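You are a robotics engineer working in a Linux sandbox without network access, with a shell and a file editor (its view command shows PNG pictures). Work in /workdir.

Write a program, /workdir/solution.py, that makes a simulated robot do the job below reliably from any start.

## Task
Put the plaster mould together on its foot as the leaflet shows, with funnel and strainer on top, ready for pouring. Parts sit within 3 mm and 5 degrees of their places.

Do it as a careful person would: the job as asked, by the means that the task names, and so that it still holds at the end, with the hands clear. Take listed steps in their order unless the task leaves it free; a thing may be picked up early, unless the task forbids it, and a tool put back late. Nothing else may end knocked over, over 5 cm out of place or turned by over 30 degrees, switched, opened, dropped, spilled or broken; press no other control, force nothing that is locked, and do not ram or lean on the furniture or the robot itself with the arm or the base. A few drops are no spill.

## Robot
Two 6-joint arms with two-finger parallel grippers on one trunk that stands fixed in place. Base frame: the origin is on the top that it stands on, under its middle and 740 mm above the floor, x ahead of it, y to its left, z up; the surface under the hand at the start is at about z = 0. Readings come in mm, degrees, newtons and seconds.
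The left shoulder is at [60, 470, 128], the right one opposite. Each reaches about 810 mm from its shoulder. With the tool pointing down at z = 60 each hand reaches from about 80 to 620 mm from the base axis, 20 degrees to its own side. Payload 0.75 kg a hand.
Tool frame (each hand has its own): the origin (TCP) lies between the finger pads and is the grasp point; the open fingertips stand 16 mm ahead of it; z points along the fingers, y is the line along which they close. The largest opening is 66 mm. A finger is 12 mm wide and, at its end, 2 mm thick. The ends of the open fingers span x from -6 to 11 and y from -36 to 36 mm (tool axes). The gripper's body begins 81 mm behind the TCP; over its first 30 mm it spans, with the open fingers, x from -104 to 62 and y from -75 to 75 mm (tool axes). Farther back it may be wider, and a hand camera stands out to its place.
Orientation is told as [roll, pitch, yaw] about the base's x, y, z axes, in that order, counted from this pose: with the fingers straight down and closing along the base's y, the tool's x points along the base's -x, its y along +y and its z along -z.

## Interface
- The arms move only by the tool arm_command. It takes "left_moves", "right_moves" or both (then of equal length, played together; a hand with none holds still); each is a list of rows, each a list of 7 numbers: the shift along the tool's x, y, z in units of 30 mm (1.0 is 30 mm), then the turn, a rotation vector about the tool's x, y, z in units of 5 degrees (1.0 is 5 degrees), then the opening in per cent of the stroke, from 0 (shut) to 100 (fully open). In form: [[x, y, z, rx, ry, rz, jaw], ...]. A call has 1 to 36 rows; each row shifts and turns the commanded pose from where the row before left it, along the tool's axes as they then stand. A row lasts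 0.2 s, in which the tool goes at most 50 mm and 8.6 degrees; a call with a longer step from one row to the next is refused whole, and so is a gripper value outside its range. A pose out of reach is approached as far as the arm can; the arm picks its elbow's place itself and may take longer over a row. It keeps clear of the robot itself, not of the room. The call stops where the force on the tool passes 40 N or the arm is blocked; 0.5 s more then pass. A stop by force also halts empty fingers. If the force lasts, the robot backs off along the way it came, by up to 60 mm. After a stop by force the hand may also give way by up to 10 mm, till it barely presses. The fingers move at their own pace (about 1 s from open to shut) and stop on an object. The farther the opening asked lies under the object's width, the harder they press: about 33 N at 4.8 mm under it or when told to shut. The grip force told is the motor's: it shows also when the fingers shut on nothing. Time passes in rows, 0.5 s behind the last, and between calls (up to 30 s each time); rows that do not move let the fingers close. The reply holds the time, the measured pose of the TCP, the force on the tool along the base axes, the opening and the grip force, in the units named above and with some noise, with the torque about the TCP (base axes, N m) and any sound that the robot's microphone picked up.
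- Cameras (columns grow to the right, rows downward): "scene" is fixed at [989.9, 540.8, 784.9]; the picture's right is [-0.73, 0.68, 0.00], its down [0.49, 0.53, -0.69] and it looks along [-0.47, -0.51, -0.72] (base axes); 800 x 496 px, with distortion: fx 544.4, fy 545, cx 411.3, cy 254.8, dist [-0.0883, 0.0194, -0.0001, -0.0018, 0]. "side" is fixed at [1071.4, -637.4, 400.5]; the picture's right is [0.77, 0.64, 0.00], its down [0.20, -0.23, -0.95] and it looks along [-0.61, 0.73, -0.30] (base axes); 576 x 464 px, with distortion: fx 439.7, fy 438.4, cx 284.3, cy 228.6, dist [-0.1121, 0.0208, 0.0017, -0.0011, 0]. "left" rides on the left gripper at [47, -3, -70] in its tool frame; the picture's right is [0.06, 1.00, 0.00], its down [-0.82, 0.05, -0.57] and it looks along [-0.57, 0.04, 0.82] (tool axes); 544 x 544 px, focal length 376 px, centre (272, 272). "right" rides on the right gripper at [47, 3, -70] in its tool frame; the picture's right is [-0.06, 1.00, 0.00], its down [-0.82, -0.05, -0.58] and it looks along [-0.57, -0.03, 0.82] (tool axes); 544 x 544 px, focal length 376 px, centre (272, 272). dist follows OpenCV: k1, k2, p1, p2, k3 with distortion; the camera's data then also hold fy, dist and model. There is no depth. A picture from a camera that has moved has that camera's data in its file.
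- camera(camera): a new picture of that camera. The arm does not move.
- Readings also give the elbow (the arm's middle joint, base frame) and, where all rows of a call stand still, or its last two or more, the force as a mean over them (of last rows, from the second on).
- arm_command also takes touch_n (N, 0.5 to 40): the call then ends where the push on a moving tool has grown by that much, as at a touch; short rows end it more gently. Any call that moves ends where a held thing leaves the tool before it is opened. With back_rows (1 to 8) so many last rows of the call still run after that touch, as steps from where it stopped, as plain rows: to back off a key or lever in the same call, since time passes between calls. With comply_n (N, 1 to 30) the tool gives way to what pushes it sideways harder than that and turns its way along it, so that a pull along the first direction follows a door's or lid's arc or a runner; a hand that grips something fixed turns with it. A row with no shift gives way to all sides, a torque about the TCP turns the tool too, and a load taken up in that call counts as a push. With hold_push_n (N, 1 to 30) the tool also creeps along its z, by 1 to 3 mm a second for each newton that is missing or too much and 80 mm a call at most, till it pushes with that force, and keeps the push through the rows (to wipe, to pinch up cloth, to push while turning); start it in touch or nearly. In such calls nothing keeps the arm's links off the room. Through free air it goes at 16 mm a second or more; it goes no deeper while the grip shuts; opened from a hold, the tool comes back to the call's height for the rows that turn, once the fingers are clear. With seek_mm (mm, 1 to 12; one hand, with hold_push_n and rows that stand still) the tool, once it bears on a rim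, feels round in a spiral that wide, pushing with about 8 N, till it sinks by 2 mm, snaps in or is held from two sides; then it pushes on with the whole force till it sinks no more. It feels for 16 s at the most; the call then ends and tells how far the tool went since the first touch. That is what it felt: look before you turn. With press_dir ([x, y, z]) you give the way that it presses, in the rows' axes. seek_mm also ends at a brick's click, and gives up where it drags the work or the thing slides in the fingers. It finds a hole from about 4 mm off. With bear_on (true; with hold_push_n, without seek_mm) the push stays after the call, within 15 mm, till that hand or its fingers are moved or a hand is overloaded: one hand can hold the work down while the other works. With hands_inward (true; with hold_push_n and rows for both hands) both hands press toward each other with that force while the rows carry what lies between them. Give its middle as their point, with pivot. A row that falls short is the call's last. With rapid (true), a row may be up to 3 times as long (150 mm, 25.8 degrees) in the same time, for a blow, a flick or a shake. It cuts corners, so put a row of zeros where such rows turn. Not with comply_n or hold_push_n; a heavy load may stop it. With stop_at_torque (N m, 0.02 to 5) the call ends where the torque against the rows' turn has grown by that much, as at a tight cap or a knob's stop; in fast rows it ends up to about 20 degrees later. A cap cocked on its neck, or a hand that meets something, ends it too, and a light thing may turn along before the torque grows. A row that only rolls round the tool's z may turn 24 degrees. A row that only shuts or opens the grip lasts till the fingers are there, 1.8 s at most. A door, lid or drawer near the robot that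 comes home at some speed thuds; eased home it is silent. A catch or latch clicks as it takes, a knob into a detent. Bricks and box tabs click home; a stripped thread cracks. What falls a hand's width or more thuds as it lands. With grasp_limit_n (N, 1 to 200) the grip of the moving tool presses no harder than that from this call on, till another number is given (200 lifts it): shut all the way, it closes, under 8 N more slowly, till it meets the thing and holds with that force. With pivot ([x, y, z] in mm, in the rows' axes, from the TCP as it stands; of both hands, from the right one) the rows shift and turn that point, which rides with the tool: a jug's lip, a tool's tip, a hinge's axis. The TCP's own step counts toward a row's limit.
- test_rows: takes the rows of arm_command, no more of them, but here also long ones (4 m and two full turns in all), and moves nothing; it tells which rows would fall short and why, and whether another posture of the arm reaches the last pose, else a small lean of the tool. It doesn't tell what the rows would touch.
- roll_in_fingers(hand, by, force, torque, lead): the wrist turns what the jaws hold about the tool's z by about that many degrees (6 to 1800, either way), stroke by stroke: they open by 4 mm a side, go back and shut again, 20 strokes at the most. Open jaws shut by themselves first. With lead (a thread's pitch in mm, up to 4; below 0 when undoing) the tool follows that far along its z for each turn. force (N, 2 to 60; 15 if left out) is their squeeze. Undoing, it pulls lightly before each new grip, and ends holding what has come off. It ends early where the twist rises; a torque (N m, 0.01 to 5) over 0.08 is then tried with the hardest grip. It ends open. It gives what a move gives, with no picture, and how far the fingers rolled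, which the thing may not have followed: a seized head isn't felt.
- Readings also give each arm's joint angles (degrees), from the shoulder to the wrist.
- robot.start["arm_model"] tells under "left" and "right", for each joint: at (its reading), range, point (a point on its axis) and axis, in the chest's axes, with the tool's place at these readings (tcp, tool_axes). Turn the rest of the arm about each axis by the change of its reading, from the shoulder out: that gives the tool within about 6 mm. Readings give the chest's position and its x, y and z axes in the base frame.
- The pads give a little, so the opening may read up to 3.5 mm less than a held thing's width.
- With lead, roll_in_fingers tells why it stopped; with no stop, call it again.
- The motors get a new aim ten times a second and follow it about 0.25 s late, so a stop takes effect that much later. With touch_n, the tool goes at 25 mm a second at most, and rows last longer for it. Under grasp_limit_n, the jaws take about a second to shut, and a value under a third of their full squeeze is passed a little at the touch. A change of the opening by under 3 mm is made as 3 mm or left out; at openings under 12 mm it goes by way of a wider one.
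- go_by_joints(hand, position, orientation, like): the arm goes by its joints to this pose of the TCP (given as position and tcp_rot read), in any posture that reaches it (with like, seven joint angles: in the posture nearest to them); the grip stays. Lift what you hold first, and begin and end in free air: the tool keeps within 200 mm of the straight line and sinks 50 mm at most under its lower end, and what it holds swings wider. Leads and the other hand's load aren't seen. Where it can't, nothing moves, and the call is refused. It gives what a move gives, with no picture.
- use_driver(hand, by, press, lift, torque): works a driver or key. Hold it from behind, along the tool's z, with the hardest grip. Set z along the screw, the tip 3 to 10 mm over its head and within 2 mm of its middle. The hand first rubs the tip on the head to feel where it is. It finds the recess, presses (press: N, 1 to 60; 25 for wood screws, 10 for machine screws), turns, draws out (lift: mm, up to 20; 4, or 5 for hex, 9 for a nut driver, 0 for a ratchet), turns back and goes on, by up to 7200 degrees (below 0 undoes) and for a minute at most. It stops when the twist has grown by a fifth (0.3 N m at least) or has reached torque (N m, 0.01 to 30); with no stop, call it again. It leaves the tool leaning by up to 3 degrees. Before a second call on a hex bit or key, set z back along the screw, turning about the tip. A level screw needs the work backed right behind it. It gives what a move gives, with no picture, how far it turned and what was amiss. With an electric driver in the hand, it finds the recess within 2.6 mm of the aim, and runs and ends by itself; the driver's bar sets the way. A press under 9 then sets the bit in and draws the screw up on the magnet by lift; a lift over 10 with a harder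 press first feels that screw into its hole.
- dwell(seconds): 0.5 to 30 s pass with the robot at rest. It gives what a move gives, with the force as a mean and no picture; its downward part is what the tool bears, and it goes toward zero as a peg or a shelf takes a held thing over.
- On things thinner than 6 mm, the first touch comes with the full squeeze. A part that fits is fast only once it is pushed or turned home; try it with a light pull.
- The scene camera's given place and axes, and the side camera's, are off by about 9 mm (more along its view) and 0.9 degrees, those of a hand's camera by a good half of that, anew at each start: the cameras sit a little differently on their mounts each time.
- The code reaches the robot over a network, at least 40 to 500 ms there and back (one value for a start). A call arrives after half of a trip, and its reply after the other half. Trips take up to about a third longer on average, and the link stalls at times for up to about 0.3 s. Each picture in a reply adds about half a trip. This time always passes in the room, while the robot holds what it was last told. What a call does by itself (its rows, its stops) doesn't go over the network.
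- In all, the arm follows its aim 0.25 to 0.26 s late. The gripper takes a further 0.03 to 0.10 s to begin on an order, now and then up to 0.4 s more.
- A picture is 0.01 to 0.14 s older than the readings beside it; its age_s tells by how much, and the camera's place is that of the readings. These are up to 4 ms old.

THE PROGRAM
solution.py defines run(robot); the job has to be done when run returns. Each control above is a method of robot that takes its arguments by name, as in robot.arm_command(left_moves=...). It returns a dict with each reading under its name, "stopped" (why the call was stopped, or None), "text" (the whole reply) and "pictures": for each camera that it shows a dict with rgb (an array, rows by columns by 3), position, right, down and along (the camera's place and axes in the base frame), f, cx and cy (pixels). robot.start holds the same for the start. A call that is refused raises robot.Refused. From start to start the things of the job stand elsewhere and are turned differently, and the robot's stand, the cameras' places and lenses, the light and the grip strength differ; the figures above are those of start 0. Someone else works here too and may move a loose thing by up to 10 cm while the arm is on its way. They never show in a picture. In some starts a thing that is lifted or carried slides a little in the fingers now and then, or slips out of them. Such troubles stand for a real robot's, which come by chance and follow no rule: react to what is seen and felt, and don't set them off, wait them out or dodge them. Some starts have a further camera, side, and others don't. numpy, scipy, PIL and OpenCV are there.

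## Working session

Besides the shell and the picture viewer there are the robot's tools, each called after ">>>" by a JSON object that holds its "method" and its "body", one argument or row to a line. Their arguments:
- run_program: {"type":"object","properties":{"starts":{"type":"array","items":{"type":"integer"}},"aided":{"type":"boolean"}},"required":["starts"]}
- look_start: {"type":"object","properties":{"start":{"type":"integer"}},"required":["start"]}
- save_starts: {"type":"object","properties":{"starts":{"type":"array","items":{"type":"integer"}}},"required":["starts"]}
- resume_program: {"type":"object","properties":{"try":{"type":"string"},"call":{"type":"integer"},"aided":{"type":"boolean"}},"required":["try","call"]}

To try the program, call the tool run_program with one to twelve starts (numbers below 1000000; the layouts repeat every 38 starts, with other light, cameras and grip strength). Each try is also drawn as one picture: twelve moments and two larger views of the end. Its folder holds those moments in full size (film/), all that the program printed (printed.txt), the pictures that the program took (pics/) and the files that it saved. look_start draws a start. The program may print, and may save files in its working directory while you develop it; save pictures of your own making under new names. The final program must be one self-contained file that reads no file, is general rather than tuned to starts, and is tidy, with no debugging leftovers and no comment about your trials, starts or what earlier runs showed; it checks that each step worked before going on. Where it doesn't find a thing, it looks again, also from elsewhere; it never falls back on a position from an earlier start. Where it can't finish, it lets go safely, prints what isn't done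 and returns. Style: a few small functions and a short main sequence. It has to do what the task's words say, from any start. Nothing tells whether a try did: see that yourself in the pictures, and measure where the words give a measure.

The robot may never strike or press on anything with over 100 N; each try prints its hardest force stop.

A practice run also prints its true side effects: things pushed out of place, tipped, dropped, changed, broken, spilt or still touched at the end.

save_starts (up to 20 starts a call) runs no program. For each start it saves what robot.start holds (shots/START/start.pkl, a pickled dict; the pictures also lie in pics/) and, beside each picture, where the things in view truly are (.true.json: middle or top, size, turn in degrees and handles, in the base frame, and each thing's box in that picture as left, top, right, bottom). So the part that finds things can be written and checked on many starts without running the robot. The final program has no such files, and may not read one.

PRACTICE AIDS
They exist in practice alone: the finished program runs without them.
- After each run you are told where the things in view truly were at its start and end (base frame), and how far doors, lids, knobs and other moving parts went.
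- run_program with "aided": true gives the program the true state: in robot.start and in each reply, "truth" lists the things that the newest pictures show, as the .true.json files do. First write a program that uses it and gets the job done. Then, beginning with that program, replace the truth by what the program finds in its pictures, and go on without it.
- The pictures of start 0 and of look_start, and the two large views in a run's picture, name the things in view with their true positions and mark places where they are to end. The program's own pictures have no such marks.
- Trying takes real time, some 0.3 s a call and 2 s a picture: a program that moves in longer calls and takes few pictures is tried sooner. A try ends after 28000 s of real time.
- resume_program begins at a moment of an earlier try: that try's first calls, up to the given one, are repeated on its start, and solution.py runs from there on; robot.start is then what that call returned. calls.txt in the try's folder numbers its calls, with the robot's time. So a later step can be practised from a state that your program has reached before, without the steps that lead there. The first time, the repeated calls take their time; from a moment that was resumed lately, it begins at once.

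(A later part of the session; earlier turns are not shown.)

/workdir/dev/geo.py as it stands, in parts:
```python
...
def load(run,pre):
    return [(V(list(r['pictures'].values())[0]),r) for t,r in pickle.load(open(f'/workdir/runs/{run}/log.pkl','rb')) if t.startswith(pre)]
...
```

>>> {"method": "run_program", "body": {
  "starts": [436,437,439,441,444,447,449,452,455,457,459,460]
}}

```text
start 436: the program ran to its end; ended at 836 s after 328 calls; force stops 0; side effects: none; picture: runs/042_start436/film.png
truly, at the start (base frame, mm): mould foot middle [470.0, 90.0, 15.0], turned 90.0 degrees; mould wall middle [606.0, -303.0, 55.0], turned 53.0 degrees; mould wall middle [510.0, -299.0, 55.0], turned 78.0 degrees; mould wall middle [394.0, -247.0, 55.0], turned 50.0 degrees; mould hoop middle [590.0, 345.0, 19.0], turned 100.0 degrees; pouring collar middle [510.0, 450.0, 25.0], turned 90.0 degrees; slip funnel middle [460.0, 325.0, 42.0], turned 180.0 degrees; slip strainer middle [332.0, 497.0, 21.0], turned 115.0 degrees; mould leaflet middle [190.0, 90.0, 133.0], turned 90.0 degrees; mould wall board middle [495.0, -200.0, 5.0], turned 90.0 degrees; mould fittings board middle [495.0, 380.0, 5.0], turned 90.0 degrees
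truly, at the end (base frame, mm): mould foot middle [470.0, 90.0, 15.0], turned 90.0 degrees; mould wall middle [500.0, 91.0, 65.0], turned -60.0 degrees; mould wall middle [458.0, 64.0, 65.0], turned -180.0 degrees; mould wall middle [455.0, 114.0, 65.0], turned 60.0 degrees; mould hoop middle [471.0, 90.0, 95.0], turned 90.0 degrees; pouring collar middle [471.0, 89.0, 119.0], turned 90.0 degrees; slip funnel middle [470.0, 89.0, 146.0], turned 18.0 degrees; slip strainer middle [470.0, 116.0, 178.0], turned 89.0 degrees; mould fittings board middle [495.0, 380.0, 5.0], turned 90.0 degrees; mould wall board middle [495.0, -200.0, 5.0], turned 90.0 degrees; mould leaflet middle [190.0, 90.0, 133.0], turned 90.0 degrees
Trouble: stopped in row 1 (right hand): the held thing left the tool
The mould is ready for pouring.

start 437: the program ran to its end; ended at 740 s after 300 calls; force stops 0; side effects: none; picture: runs/042_start437/film.png
truly, at the start (base frame, mm): mould foot middle [473.0, -13.0, 15.0], turned 91.0 degrees; mould wall middle [577.0, -483.0, 20.0], turned 24.0 degrees; mould wall middle [497.0, -249.0, 55.0], turned -170.0 degrees; mould wall middle [394.0, -347.0, 55.0], turned 50.0 degrees; mould hoop middle [619.0, 355.0, 19.0], turned 82.0 degrees; pouring collar middle [510.0, 350.0, 25.0], turned 90.0 degrees; slip funnel middle [460.0, 225.0, 42.0], turned -180.0 degrees; slip strainer middle [404.0, 365.0, 21.0], turned 93.0 degrees; mould leaflet middle [169.0, 16.0, 133.0], turned 92.0 degrees; mould fittings board middle [495.0, 280.0, 5.0], turned 90.0 degrees; mould wall board middle [495.0, -300.0, 5.0], turned 90.0 degrees
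truly, at the end (base frame, mm): mould foot middle [473.0, -13.0, 15.0], turned 91.0 degrees; mould wall middle [501.0, -11.0, 65.0], turned -60.0 degrees; mould wall middle [458.0, 12.0, 65.0], turned 60.0 degrees; mould wall middle [460.0, -38.0, 65.0], turned 180.0 degrees; mould hoop middle [474.0, -13.0, 95.0], turned 89.0 degrees; pouring collar middle [474.0, -12.0, 119.0], turned 92.0 degrees; slip funnel middle [473.0, -12.0, 146.0], turned 91.0 degrees; slip strainer middle [473.0, 13.0, 178.0], turned 90.0 degrees; mould fittings board middle [495.0, 280.0, 5.0], turned 90.0 degrees; mould wall board middle [495.0, -300.0, 5.0], turned 90.0 degrees
Trouble: stopped in row 8 (right hand): the held thing left the tool
The mould is ready for pouring.

start 439: the program ran to its end; ended at 604 s after 255 calls; force stops 0; side effects: none; picture: runs/042_start439/film.png
truly, at the start (base frame, mm): mould foot middle [470.0, -10.0, 15.0], turned 90.0 degrees; mould wall middle [597.0, -407.0, 55.0], turned -159.0 degrees; mould wall middle [497.0, -249.0, 55.0], turned -170.0 degrees; mould wall middle [394.0, -347.0, 55.0], turned 50.0 degrees; mould hoop middle [590.0, 245.0, 19.0], turned 100.0 degrees; pouring collar middle [510.0, 350.0, 25.0], turned 90.0 degrees; slip funnel middle [460.0, 225.0, 42.0], turned 180.0 degrees; slip strainer middle [359.0, 358.0, 21.0], turned 176.0 degrees; mould leaflet middle [183.0, -9.0, 133.0], turned 89.0 degrees; mould fittings board middle [495.0, 280.0, 5.0], turned 90.0 degrees; mould wall board middle [495.0, -300.0, 5.0], turned 90.0 degrees
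truly, at the end (base frame, mm): mould foot middle [470.0, -10.0, 15.0], turned 90.0 degrees; mould wall middle [499.0, -7.0, 65.0], turned -59.0 degrees; mould wall middle [454.0, 15.0, 65.0], turned 61.0 degrees; mould wall middle [458.0, -36.0, 65.0], turned -179.0 degrees; mould hoop middle [471.0, -10.0, 95.0], turned 89.0 degrees; pouring collar middle [471.0, -11.0, 119.0], turned 90.0 degrees; slip funnel middle [470.0, -11.0, 146.0], turned 86.0 degrees; slip strainer middle [470.0, 16.0, 178.0], turned 90.0 degrees; mould wall board middle [495.0, -300.0, 5.0], turned 90.0 degrees; mould fittings board middle [495.0, 280.0, 5.0], turned 90.0 degrees
Trouble: stopped in row 13 (left hand): the held thing left the tool
The mould is ready for pouring.

start 441: the program ran to its end; ended at 532 s after 266 calls; force stops 0; side effects: none; picture: runs/042_start441/film.png
truly, at the start (base frame, mm): mould foot middle [470.0, -10.0, 15.0], turned 90.0 degrees; mould wall middle [548.0, -410.0, 55.0], turned -137.0 degrees; mould wall middle [497.0, -249.0, 55.0], turned -170.0 degrees; mould wall middle [394.0, -347.0, 55.0], turned 50.0 degrees; mould hoop middle [635.0, 313.0, 19.0], turned 4.0 degrees; pouring collar middle [510.0, 350.0, 25.0], turned 90.0 degrees; slip funnel middle [460.0, 225.0, 42.0], turned 180.0 degrees; slip strainer middle [336.0, 377.0, 21.0], turned -158.0 degrees; mould leaflet middle [184.0, -5.0, 133.0], turned 91.0 degrees; mould fittings board middle [495.0, 280.0, 5.0], turned 90.0 degrees; mould wall board middle [495.0, -300.0, 5.0], turned 90.0 degrees
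truly, at the end (base frame, mm): mould foot middle [470.0, -10.0, 15.0], turned 90.0 degrees; mould wall middle [499.0, -7.0, 65.0], turned -61.0 degrees; mould wall middle [455.0, 15.0, 65.0], turned 60.0 degrees; mould wall middle [457.0, -35.0, 65.0], turned 180.0 degrees; mould hoop middle [470.0, -9.0, 95.0], turned -91.0 degrees; pouring collar middle [470.0, -10.0, 119.0], turned 90.0 degrees; slip funnel middle [471.0, -9.0, 146.0], turned 89.0 degrees; slip strainer middle [471.0, 17.0, 178.0], turned 90.0 degrees; mould fittings board middle [495.0, 280.0, 5.0], turned 90.0 degrees; mould wall board middle [495.0, -300.0, 5.0], turned 90.0 degrees
Trouble: the left arm falls short
Trouble: the left arm falls short
Trouble: the left arm falls short
Trouble: the left arm falls short
Trouble: the left arm falls short
Trouble: the left arm falls short
Trouble: the left arm falls short
Trouble: the left arm falls short
Trouble: the left arm falls short
The mould is ready for pouring.

start 444: the program ran to its end; ended at 989 s after 383 calls; force stops 5, the hardest at 40 N; side effects: none; picture: runs/042_start444/film.png
truly, at the start (base frame, mm): mould foot middle [470.0, 90.0, 15.0], turned 90.0 degrees; mould wall middle [569.0, -300.0, 55.0], turned -94.0 degrees; mould wall middle [497.0, -149.0, 55.0], turned -170.0 degrees; mould wall middle [394.0, -247.0, 55.0], turned 50.0 degrees; mould hoop middle [590.0, 345.0, 19.0], turned 100.0 degrees; pouring collar middle [510.0, 450.0, 25.0], turned 90.0 degrees; slip funnel middle [460.0, 325.0, 42.0], turned 180.0 degrees; slip strainer middle [301.0, 432.0, 13.0], turned -86.0 degrees; mould leaflet middle [160.0, 112.0, 133.0], turned 89.0 degrees; mould wall board middle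 [495.0, -200.0, 5.0], turned 90.0 degrees; mould fittings board middle [495.0, 380.0, 5.0], turned 90.0 degrees
truly, at the end (base frame, mm): mould foot middle [420.0, 140.0, 15.0], turned 89.0 degrees; mould wall middle [449.0, 140.0, 65.0], turned -62.0 degrees; mould wall middle [406.0, 164.0, 65.0], turned 59.0 degrees; mould wall middle [407.0, 114.0, 65.0], turned 178.0 degrees; mould hoop middle [420.0, 140.0, 95.0], turned 89.0 degrees; pouring collar middle [421.0, 140.0, 119.0], turned 87.0 degrees; slip funnel middle [421.0, 139.0, 146.0], turned -60.0 degrees; slip strainer middle [421.0, 165.0, 178.0], turned 89.0 degrees; mould fittings board middle [495.0, 380.0, 5.0], turned 90.0 degrees; mould wall board middle [495.0, -200.0, 5.0], turned 90.0 degrees; mould leaflet middle [160.0, 112.0, 133.0], turned 89.0 degrees
Trouble: the mould is not where it was
Trouble: the right arm falls short
Trouble: stopped in row 8 (right hand): the force on the tool passed its limit at 40 N (the readings are from after the stop) (hand on the other arm)
Trouble: stopped in row 8 (left hand): the force on the tool passed its limit at 40 N (the readings are from after the stop) (hand on the other arm)
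Trouble: the right arm falls short
Trouble: stopped in row 5 (left hand): the force on the tool passed its limit at 40 N (the readings are from after the stop) (hand on the other arm)
Trouble: the right arm falls short
Trouble: stopped in row 4 (left hand): the force on the tool passed its limit at 40 N (the readings are from after the stop) (hand on the other arm)
Trouble: the right arm falls short
Trouble: stopped in row 4 (left hand): the force on the tool passed its limit at 40 N (the readings are from after the stop) (hand on the other arm)
The mould is ready for pouring.

start 447: the program ran to its end; ended at 587 s after 248 calls; force stops 0; side effects: none; picture: runs/042_start447/film.png
truly, at the start (base frame, mm): mould foot middle [470.0, -10.0, 15.0], turned 90.0 degrees; mould wall middle [614.0, -414.0, 55.0], turned -170.0 degrees; mould wall middle [497.0, -249.0, 55.0], turned -170.0 degrees; mould wall middle [394.0, -347.0, 55.0], turned 50.0 degrees; mould hoop middle [590.0, 245.0, 19.0], turned 100.0 degrees; pouring collar middle [510.0, 350.0, 25.0], turned 90.0 degrees; slip funnel middle [460.0, 225.0, 42.0], turned 180.0 degrees; slip strainer middle [346.0, 417.0, 17.0], turned 107.0 degrees; mould leaflet middle [190.0, -10.0, 133.0], turned 90.0 degrees; mould wall board middle [495.0, -300.0, 5.0], turned 90.0 degrees; mould fittings board middle [495.0, 280.0, 5.0], turned 90.0 degrees
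truly, at the end (base frame, mm): mould foot middle [470.0, -10.0, 15.0], turned 90.0 degrees; mould wall middle [499.0, -7.0, 65.0], turned -59.0 degrees; mould wall middle [454.0, 14.0, 65.0], turned 61.0 degrees; mould wall middle [458.0, -36.0, 65.0], turned -179.0 degrees; mould hoop middle [471.0, -10.0, 95.0], turned 90.0 degrees; pouring collar middle [470.0, -10.0, 119.0], turned 180.0 degrees; slip funnel middle [470.0, -10.0, 146.0], turned 1.0 degrees; slip strainer middle [471.0, 15.0, 178.0], turned 91.0 degrees; mould wall board middle [495.0, -300.0, 5.0], turned 90.0 degrees; mould fittings board middle [495.0, 280.0, 5.0], turned 90.0 degrees
Trouble: the strainer does not lie as it seemed
The mould is ready for pouring.

start 449: the program ran to its end; ended at 701 s after 281 calls; force stops 0; side effects: none; picture: runs/042_start449/film.png
truly, at the start (base frame, mm): mould foot middle [470.0, -10.0, 15.0], turned 90.0 degrees; mould wall middle [567.0, -483.0, 20.0], turned 1.0 degrees; mould wall middle [497.0, -249.0, 55.0], turned -170.0 degrees; mould wall middle [394.0, -347.0, 55.0], turned 50.0 degrees; mould hoop middle [590.0, 245.0, 19.0], turned 100.0 degrees; pouring collar middle [510.0, 350.0, 25.0], turned 90.0 degrees; slip funnel middle [460.0, 225.0, 42.0], turned 180.0 degrees; slip strainer middle [314.0, 394.0, 16.0], turned 71.0 degrees; mould leaflet middle [190.0, -10.0, 133.0], turned 90.0 degrees; mould fittings board middle [495.0, 280.0, 5.0], turned 90.0 degrees; mould wall board middle [495.0, -300.0, 5.0], turned 90.0 degrees
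truly, at the end (base frame, mm): mould foot middle [470.0, -10.0, 15.0], turned 90.0 degrees; mould wall middle [499.0, -8.0, 65.0], turned -59.0 degrees; mould wall middle [455.0, 14.0, 65.0], turned 61.0 degrees; mould wall middle [457.0, -36.0, 65.0], turned -179.0 degrees; mould hoop middle [470.0, -10.0, 95.0], turned 90.0 degrees; pouring collar middle [470.0, -10.0, 119.0], turned 136.0 degrees; slip funnel middle [470.0, -9.0, 146.0], turned 45.0 degrees; slip strainer middle [468.0, 16.0, 178.0], turned 91.0 degrees; mould fittings board middle [495.0, 280.0, 5.0], turned 90.0 degrees; mould wall board middle [495.0, -300.0, 5.0], turned 90.0 degrees
Trouble: the collar is not where it was
The mould is ready for pouring.

start 452: the program ran to its end; ended at 1456 s after 562 calls; force stops 0; side effects: none; picture: runs/042_start452/film.png
truly, at the start (base frame, mm): mould foot middle [470.0, 40.0, 15.0], turned 90.0 degrees; mould wall middle [544.0, -427.0, 20.0], turned -31.0 degrees; mould wall middle [497.0, -199.0, 55.0], turned -170.0 degrees; mould wall middle [394.0, -297.0, 55.0], turned 50.0 degrees; mould hoop middle [590.0, 295.0, 19.0], turned 100.0 degrees; pouring collar middle [510.0, 400.0, 25.0], turned 90.0 degrees; slip funnel middle [460.0, 275.0, 42.0], turned -180.0 degrees; slip strainer middle [369.0, 452.0, 21.0], turned 48.0 degrees; mould leaflet middle [190.0, 40.0, 133.0], turned 90.0 degrees; mould wall board middle [495.0, -250.0, 5.0], turned 90.0 degrees; mould fittings board middle [495.0, 330.0, 5.0], turned 90.0 degrees
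truly, at the end (base frame, mm): mould foot middle [470.0, 40.0, 15.0], turned 90.0 degrees; mould wall middle [498.0, 40.0, 65.0], turned -62.0 degrees; mould wall middle [455.0, 64.0, 65.0], turned 59.0 degrees; mould wall middle [457.0, 14.0, 65.0], turned 179.0 degrees; mould hoop middle [470.0, 40.0, 95.0], turned 89.0 degrees; pouring collar middle [471.0, 39.0, 119.0], turned 102.0 degrees; slip funnel middle [471.0, 39.0, 146.0], turned 22.0 degrees; slip strainer middle [471.0, 66.0, 178.0], turned 90.0 degrees; mould fittings board middle [495.0, 330.0, 5.0], turned 90.0 degrees; mould wall board middle [495.0, -249.0, 5.0], turned 90.0 degrees
Trouble: the wall is not where it was
Trouble: stopped in row 7 (left hand): the held thing left the tool
Trouble: stopped in row 5 (left hand): the held thing left the tool
Trouble: the funnel is not where it was
Trouble: the funnel is not in the fingers
Trouble: the funnel is not where it was
Trouble: the funnel cannot be brought over its seat
Trouble: the funnel is not where it was
Trouble: no grip takes the funnel to its place
Trouble: no grip takes the funnel to its place
Trouble: no grip takes the funnel to its place
Trouble: stopped in row 5 (right hand): the held thing left the tool
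The mould is ready for pouring.

start 455: the program ran to its end; ended at 563 s after 242 calls; force stops 0; side effects: none; picture: runs/042_start455/film.png
truly, at the start (base frame, mm): mould foot middle [470.0, -60.0, 15.0], turned 90.0 degrees; mould wall middle [594.0, -441.0, 55.0], turned 128.0 degrees; mould wall middle [497.0, -299.0, 55.0], turned -170.0 degrees; mould wall middle [394.0, -397.0, 55.0], turned 50.0 degrees; mould hoop middle [590.0, 195.0, 19.0], turned 100.0 degrees; pouring collar middle [510.0, 300.0, 25.0], turned 90.0 degrees; slip funnel middle [460.0, 175.0, 42.0], turned 180.0 degrees; slip strainer middle [373.0, 313.0, 21.0], turned 69.0 degrees; mould leaflet middle [169.0, -54.0, 133.0], turned 90.0 degrees; mould fittings board middle [495.0, 230.0, 5.0], turned 90.0 degrees; mould wall board middle [495.0, -350.0, 5.0], turned 90.0 degrees
truly, at the end (base frame, mm): mould foot middle [470.0, -60.0, 15.0], turned 90.0 degrees; mould wall middle [498.0, -60.0, 65.0], turned -61.0 degrees; mould wall middle [454.0, -36.0, 65.0], turned 59.0 degrees; mould wall middle [456.0, -86.0, 65.0], turned 179.0 degrees; mould hoop middle [471.0, -61.0, 95.0], turned 89.0 degrees; pouring collar middle [470.0, -60.0, 119.0], turned 102.0 degrees; slip funnel middle [470.0, -60.0, 146.0], turned 17.0 degrees; slip strainer middle [471.0, -35.0, 178.0], turned 90.0 degrees; mould wall board middle [495.0, -350.0, 5.0], turned 90.0 degrees; mould fittings board middle [495.0, 230.0, 5.0], turned 90.0 degrees
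Trouble: the wall is not where it was
The mould is ready for pouring.

start 457: the program ran to its end; ended at 727 s after 302 calls; force stops 0; side effects: none; picture: runs/042_start457/film.png
truly, at the start (base frame, mm): mould foot middle [470.0, 90.0, 15.0], turned 90.0 degrees; mould wall middle [520.0, -300.0, 55.0], turned 70.0 degrees; mould wall middle [497.0, -149.0, 55.0], turned -170.0 degrees; mould wall middle [394.0, -247.0, 55.0], turned 50.0 degrees; mould hoop middle [590.0, 345.0, 19.0], turned 100.0 degrees; pouring collar middle [510.0, 450.0, 25.0], turned 90.0 degrees; slip funnel middle [460.0, 325.0, 42.0], turned 180.0 degrees; slip strainer middle [328.0, 452.0, 19.0], turned 111.0 degrees; mould leaflet middle [170.0, 103.0, 133.0], turned 91.0 degrees; mould wall board middle [495.0, -200.0, 5.0], turned 90.0 degrees; mould fittings board middle [495.0, 380.0, 5.0], turned 90.0 degrees
truly, at the end (base frame, mm): mould foot middle [470.0, 90.0, 15.0], turned 90.0 degrees; mould wall middle [498.0, 91.0, 65.0], turned -61.0 degrees; mould wall middle [455.0, 114.0, 65.0], turned 59.0 degrees; mould wall middle [456.0, 64.0, 65.0], turned 179.0 degrees; mould hoop middle [470.0, 90.0, 95.0], turned 89.0 degrees; pouring collar middle [470.0, 89.0, 119.0], turned 90.0 degrees; slip funnel middle [470.0, 90.0, 146.0], turned 13.0 degrees; slip strainer middle [470.0, 116.0, 178.0], turned 90.0 degrees; mould fittings board middle [495.0, 380.0, 5.0], turned 90.0 degrees; mould wall board middle [495.0, -200.0, 5.0], turned 90.0 degrees; mould leaflet middle [170.0, 103.0, 133.0], turned 91.0 degrees
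The mould is ready for pouring.

start 459: the program ran to its end; ended at 736 s after 310 calls; force stops 0; side effects: none; picture: runs/042_start459/film.png
truly, at the start (base frame, mm): mould foot middle [473.0, -58.0, 15.0], turned 90.0 degrees; mould wall middle [591.0, -402.0, 55.0], turned 105.0 degrees; mould wall middle [497.0, -299.0, 55.0], turned -170.0 degrees; mould wall middle [394.0, -397.0, 55.0], turned 50.0 degrees; mould hoop middle [590.0, 195.0, 19.0], turned 100.0 degrees; pouring collar middle [510.0, 300.0, 25.0], turned 90.0 degrees; slip funnel middle [460.0, 175.0, 42.0], turned 180.0 degrees; slip strainer middle [352.0, 280.0, 21.0], turned 93.0 degrees; mould leaflet middle [171.0, -40.0, 133.0], turned 90.0 degrees; mould fittings board middle [495.0, 230.0, 5.0], turned 90.0 degrees; mould wall board middle [495.0, -350.0, 5.0], turned 90.0 degrees
truly, at the end (base frame, mm): mould foot middle [474.0, -57.0, 15.0], turned 90.0 degrees; mould wall middle [502.0, -56.0, 65.0], turned -61.0 degrees; mould wall middle [459.0, -34.0, 65.0], turned 60.0 degrees; mould wall middle [461.0, -83.0, 65.0], turned -180.0 degrees; mould hoop middle [474.0, -57.0, 95.0], turned 91.0 degrees; pouring collar middle [474.0, -57.0, 119.0], turned 145.0 degrees; slip funnel middle [474.0, -56.0, 146.0], turned 30.0 degrees; slip strainer middle [474.0, -32.0, 178.0], turned 91.0 degrees; mould wall board middle [495.0, -350.0, 5.0], turned 90.0 degrees; mould fittings board middle [495.0, 230.0, 5.0], turned 90.0 degrees
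Trouble: the wall is not where it was
Trouble: stopped in row 5 (left hand): the held thing left the tool
Trouble: stopped in row 5 (left hand): the held thing left the tool
The mould is ready for pouring.

start 460: the program ran to its end; ended at 653 s after 287 calls; force stops 0; side effects: none; picture: runs/042_start460/film.png
truly, at the start (base frame, mm): mould foot middle [470.0, -10.0, 15.0], turned 90.0 degrees; mould wall middle [591.0, -352.0, 55.0], turned 105.0 degrees; mould wall middle [497.0, -249.0, 55.0], turned -170.0 degrees; mould wall middle [394.0, -347.0, 55.0], turned 50.0 degrees; mould hoop middle [613.0, 382.0, 19.0], turned 90.0 degrees; pouring collar middle [510.0, 350.0, 25.0], turned 90.0 degrees; slip funnel middle [460.0, 225.0, 42.0], turned 180.0 degrees; slip strainer middle [353.0, 412.0, 18.0], turned 64.0 degrees; mould leaflet middle [161.0, 12.0, 133.0], turned 91.0 degrees; mould fittings board middle [495.0, 280.0, 5.0], turned 90.0 degrees; mould wall board middle [495.0, -300.0, 5.0], turned 90.0 degrees
truly, at the end (base frame, mm): mould foot middle [471.0, -8.0, 15.0], turned 89.0 degrees; mould wall middle [500.0, -8.0, 65.0], turned -63.0 degrees; mould wall middle [457.0, 18.0, 65.0], turned 57.0 degrees; mould wall middle [458.0, -32.0, 65.0], turned 176.0 degrees; mould hoop middle [471.0, -8.0, 95.0], turned 89.0 degrees; pouring collar middle [472.0, -8.0, 119.0], turned 91.0 degrees; slip funnel middle [471.0, -8.0, 146.0], turned 13.0 degrees; slip strainer middle [472.0, 18.0, 178.0], turned 88.0 degrees; mould wall board middle [495.0, -300.0, 5.0], turned 90.0 degrees; mould fittings board middle [495.0, 280.0, 5.0], turned 90.0 degrees
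Trouble: the strainer does not lie as it seemed
The mould is ready for pouring.
```

```bash
cd /workdir; cmp solution.py runs/042_start444/solution.py && echo same; awk '{printf "%s:%s%s ", $1, int($2), ($4=="camera"?"c":"")}' runs/042_start444/calls.txt | cut -c1-1700; echo; python - <<'EOF'
import json,glob,numpy as np
for f in sorted(glob.glob('/workdir/runs/042_start444/pics/*.json'))[4:70]:
    j=json.load(open(f)); print(f.split('/')[-1][:5],np.round(j.get('position')).astype(int).tolist(),end='; ')
EOF
```

```text
same
1:7 2:11 3:11c 4:17c 5:22 6:30 7:32 8:33c 9:40 10:40c 11:52 12:52c 13:63 14:63c 15:65 16:66 17:66c 18:68 19:69 20:70c 21:72 22:74 23:74c 24:83 25:90 26:90c 27:92 28:93 29:95 30:96 31:99 32:101 33:109 34:116 35:124 36:130 37:130c 38:132 39:132c 40:134 41:134c 42:136 43:136c 44:139 45:140 46:140c 47:148 48:155 49:163 50:170 51:170c 52:173 53:174 54:174c 55:177 56:181 57:189 58:197 59:199 60:199c 61:203 62:211 63:219 64:224 65:224c 66:224c 67:227 68:228 69:228c 70:230 71:230c 72:233 73:233c 74:235 75:238 76:238c 77:238c 78:249 79:251 80:251c 81:252 82:254 83:255 84:255c 85:257 86:257c 87:260 88:262 89:262c 90:266 91:274 92:275 93:275c 94:277 95:279 96:280 97:282 98:283 99:286 100:288 101:296 102:303 103:311 104:317 105:317c 106:319 107:320 108:320c 109:322 110:322c 111:325 112:327 113:327c 114:335 115:336 116:344 117:352 118:354 119:354c 120:355c 121:357 122:359 123:359c 124:361 125:361c 126:363 127:364c 128:365 129:365c 130:368 131:368c 132:371 133:373 134:373c 135:374c 136:384 137:388 138:388c 139:389 140:390c 141:391 142:393 143:394 144:394c 145:397 146:399 147:399c 148:407 149:408 150:415 151:415c 152:417 153:419 154:420 155:422 156:424 157:427 158:435 159:442 160:450 161:456 162:457c 163:458 164:458c 165:460 166:461c 167:463 168:465 169:465c 170:472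 171:480 172:488 173:488c 174:488c 175:491 176:492 177:492c 178:494 179:494c 180:497 181:497c 182:500 183:502 184:502c 185:503c 186:511 187:515 188:515c 189:517 190:518 191:518c 192:520 193:521c 194:522 195:522c 196:525 197:527 198:527c 199:534 200:536 201:536c 202:537c 203:539 204:540 205:541c 206:544 207:544c 208:547 209:549 210:550c 211:550c 212:559 213:561 214:561c 215:563 216:565 217:566 218:566c 219:568 220:568c 221:571

004_r [400, -25, 417]; 005_r [399, -26, 419]; 012_l [397, 124, 398]; 015_l [394, 378, 395]; 018_r [400, -203, 404]; 021_r [512, -155, 215]; 024_r [518, -158, 199]; 028_r [523, -160, 176]; 032_r [523, -160, 196]; 037_r [356, 51, 181]; 054_l [364, -16, 187]; 056_l [363, -16, 181]; 058_l [362, -15, 157]; 060_l [362, -15, 154]; 064_l [363, -15, 173]; 071_r [494, -58, 172]; 075_l [498, 205, 219]; 083_r [346, 14, 412]; 090_r [449, -15, 174]; 091_r [449, -15, 174]; 094_r [449, -15, 174]; 096_r [449, -15, 174]; 098_r [449, -15, 174]; 102_l [450, 192, 220]; 103_r [450, -15, 173]; 107_r [380, -252, 219]; 111_r [378, -254, 203]; 113_r [373, -256, 177]; 116_r [373, -255, 199]; 121_r [359, 52, 181]; 135_l [366, -13, 188]; 139_l [364, -12, 179]; 141_l [364, -12, 155]; 144_l [364, -12, 170]; 151_r [337, -88, 197]; 152_r [337, -88, 197]; 155_r [337, -88, 198]; 157_r [337, -88, 198]; 160_r [337, -88, 198]; 162_r [337, -88, 198]; 164_r [337, -88, 198]; 167_l [371, 145, 223]; 168_r [337, -87, 198]; 172_r [580, -285, 206]; 174_r [584, -281, 193]; 178_r [586, -277, 168]; 181_r [586, -278, 189]; 186_r [360, 50, 183]; 198_l [362, -14, 195]; 201_l [366, -14, 183]; 203_l [367, -13, 153]; 206_l [366, -13, 170]; 211_r [465, -23, 172]; 212_r [465, -23, 172]; 215_r [465, -23, 172]; 217_r [466, -22, 173]; 219_r [466, -22, 173]; 222_l [455, 99, 220]; 223_r [465, -22, 172]; 227_l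 [578, 445, 146]; 230_l [574, 453, 127]; 232_l [574, 453, 103]; 234_l [574, 453, 102]; 237_l [573, 454, 122]; 240_r [455, -24, 210]; 241_r [454, -24, 210]; 
```

View /workdir/runs/042_start444/film.png

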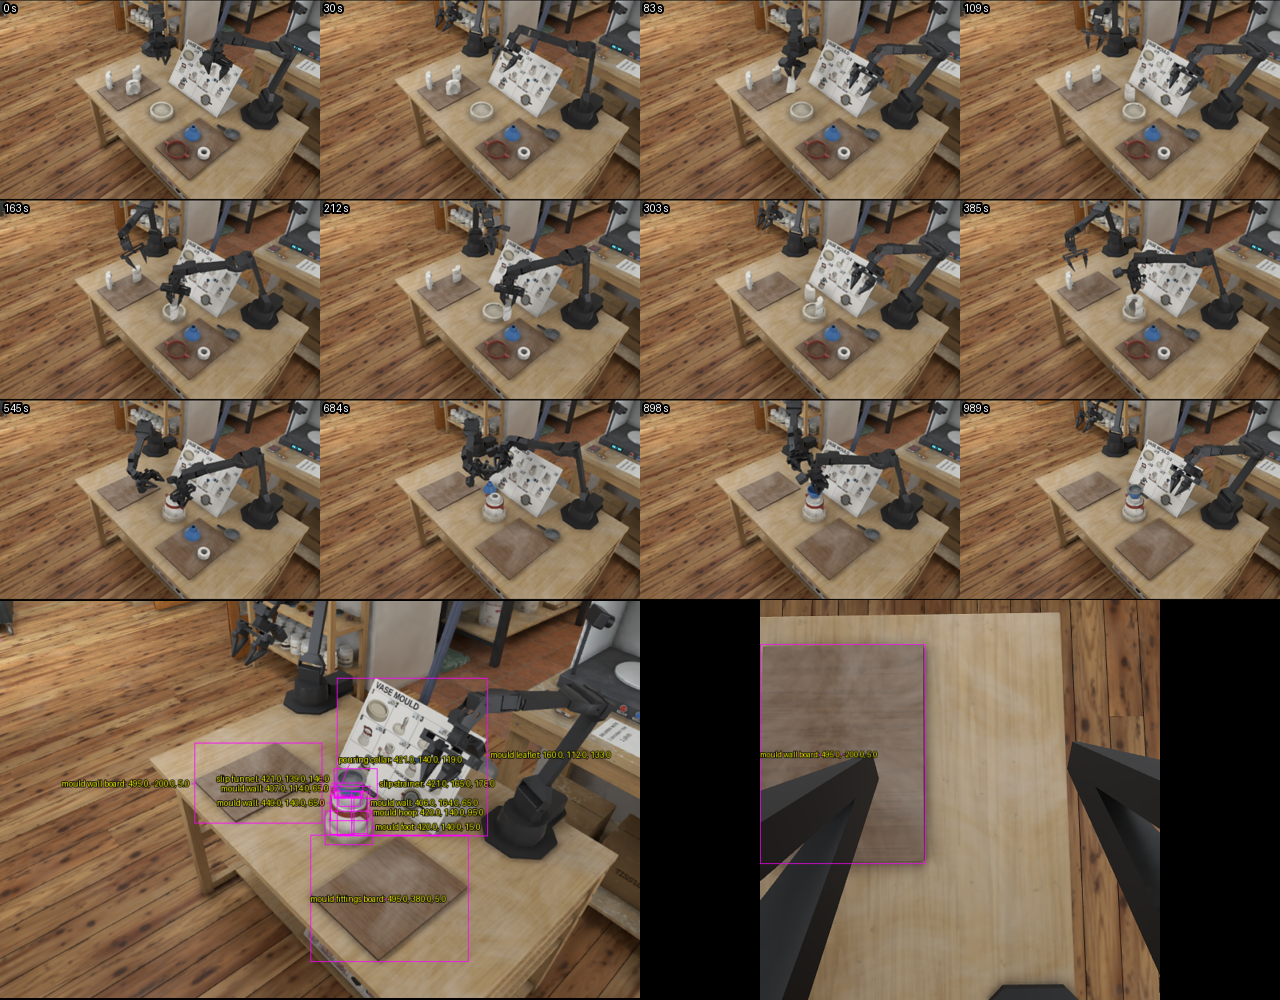

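```bash
cd /workdir && ls runs | tail -15 && cat runs/042_start444/printed.txt && wc -l runs/042_start444/calls.txt && awk 'NR%8==0' runs/042_start444/calls.txt | cut -c1-160 | tail -60
```

```text
041_start433
041_start434
041_start435
042_start436
042_start437
042_start439
042_start441
042_start444
042_start447
042_start449
042_start452
042_start455
042_start457
042_start459
042_start460
Trouble: the mould is not where it was
Trouble: the right arm falls short
Trouble: stopped in row 8 (right hand): the force on the tool passed its limit at 40 N (the readings are from after the stop) (hand on the other arm)
Trouble: stopped in row 8 (left hand): the force on the tool passed its limit at 40 N (the readings are from after the stop) (hand on the other arm)
Trouble: the right arm falls short
Trouble: stopped in row 5 (left hand): the force on the tool passed its limit at 40 N (the readings are from after the stop) (hand on the other arm)
Trouble: the right arm falls short
Trouble: stopped in row 4 (left hand): the force on the tool passed its limit at 40 N (the readings are from after the stop) (hand on the other arm)
Trouble: the right arm falls short
Trouble: stopped in row 4 (left hand): the force on the tool passed its limit at 40 N (the readings are from after the stop) (hand on the other arm)
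The mould is ready for pouring.
383 runs/042_start444/calls.txt
8 33.0 s camera
16 66.5 s arm_command
24 83.1 s arm_command
32 101.3 s arm_command
40 134.4 s arm_command
48 155.0 s arm_command
56 181.2 s arm_command
64 224.1 s arm_command
72 233.0 s arm_command
80 251.1 s camera
88 262.0 s arm_command
96 280.7 s arm_command
104 317.7 s arm_command
112 327.0 s arm_command
120 355.4 s camera
128 365.6 s arm_command
136 384.8 s arm_command
144 394.6 s camera
152 417.4 s arm_command
160 450.2 s arm_command
168 465.3 s arm_command
176 492.7 s arm_command
184 502.8 s camera
192 520.9 s arm_command
200 536.7 s arm_command
208 547.6 s arm_command
216 565.0 s arm_command
224 579.5 s arm_command
232 590.4 s arm_command
240 610.4 s arm_command
248 637.1 s camera
256 648.5 s camera
264 669.9 s arm_command
272 697.9 s arm_command
280 727.6 s arm_command
288 754.8 s camera
296 778.1 s arm_command
304 818.1 s camera
312 836.1 s arm_command
320 858.5 s arm_command
328 876.1 s arm_command
336 894.8 s camera
344 906.6 s camera
352 922.1 s arm_command
360 932.2 s arm_command
368 952.6 s arm_command
376 964.1 s arm_command
```

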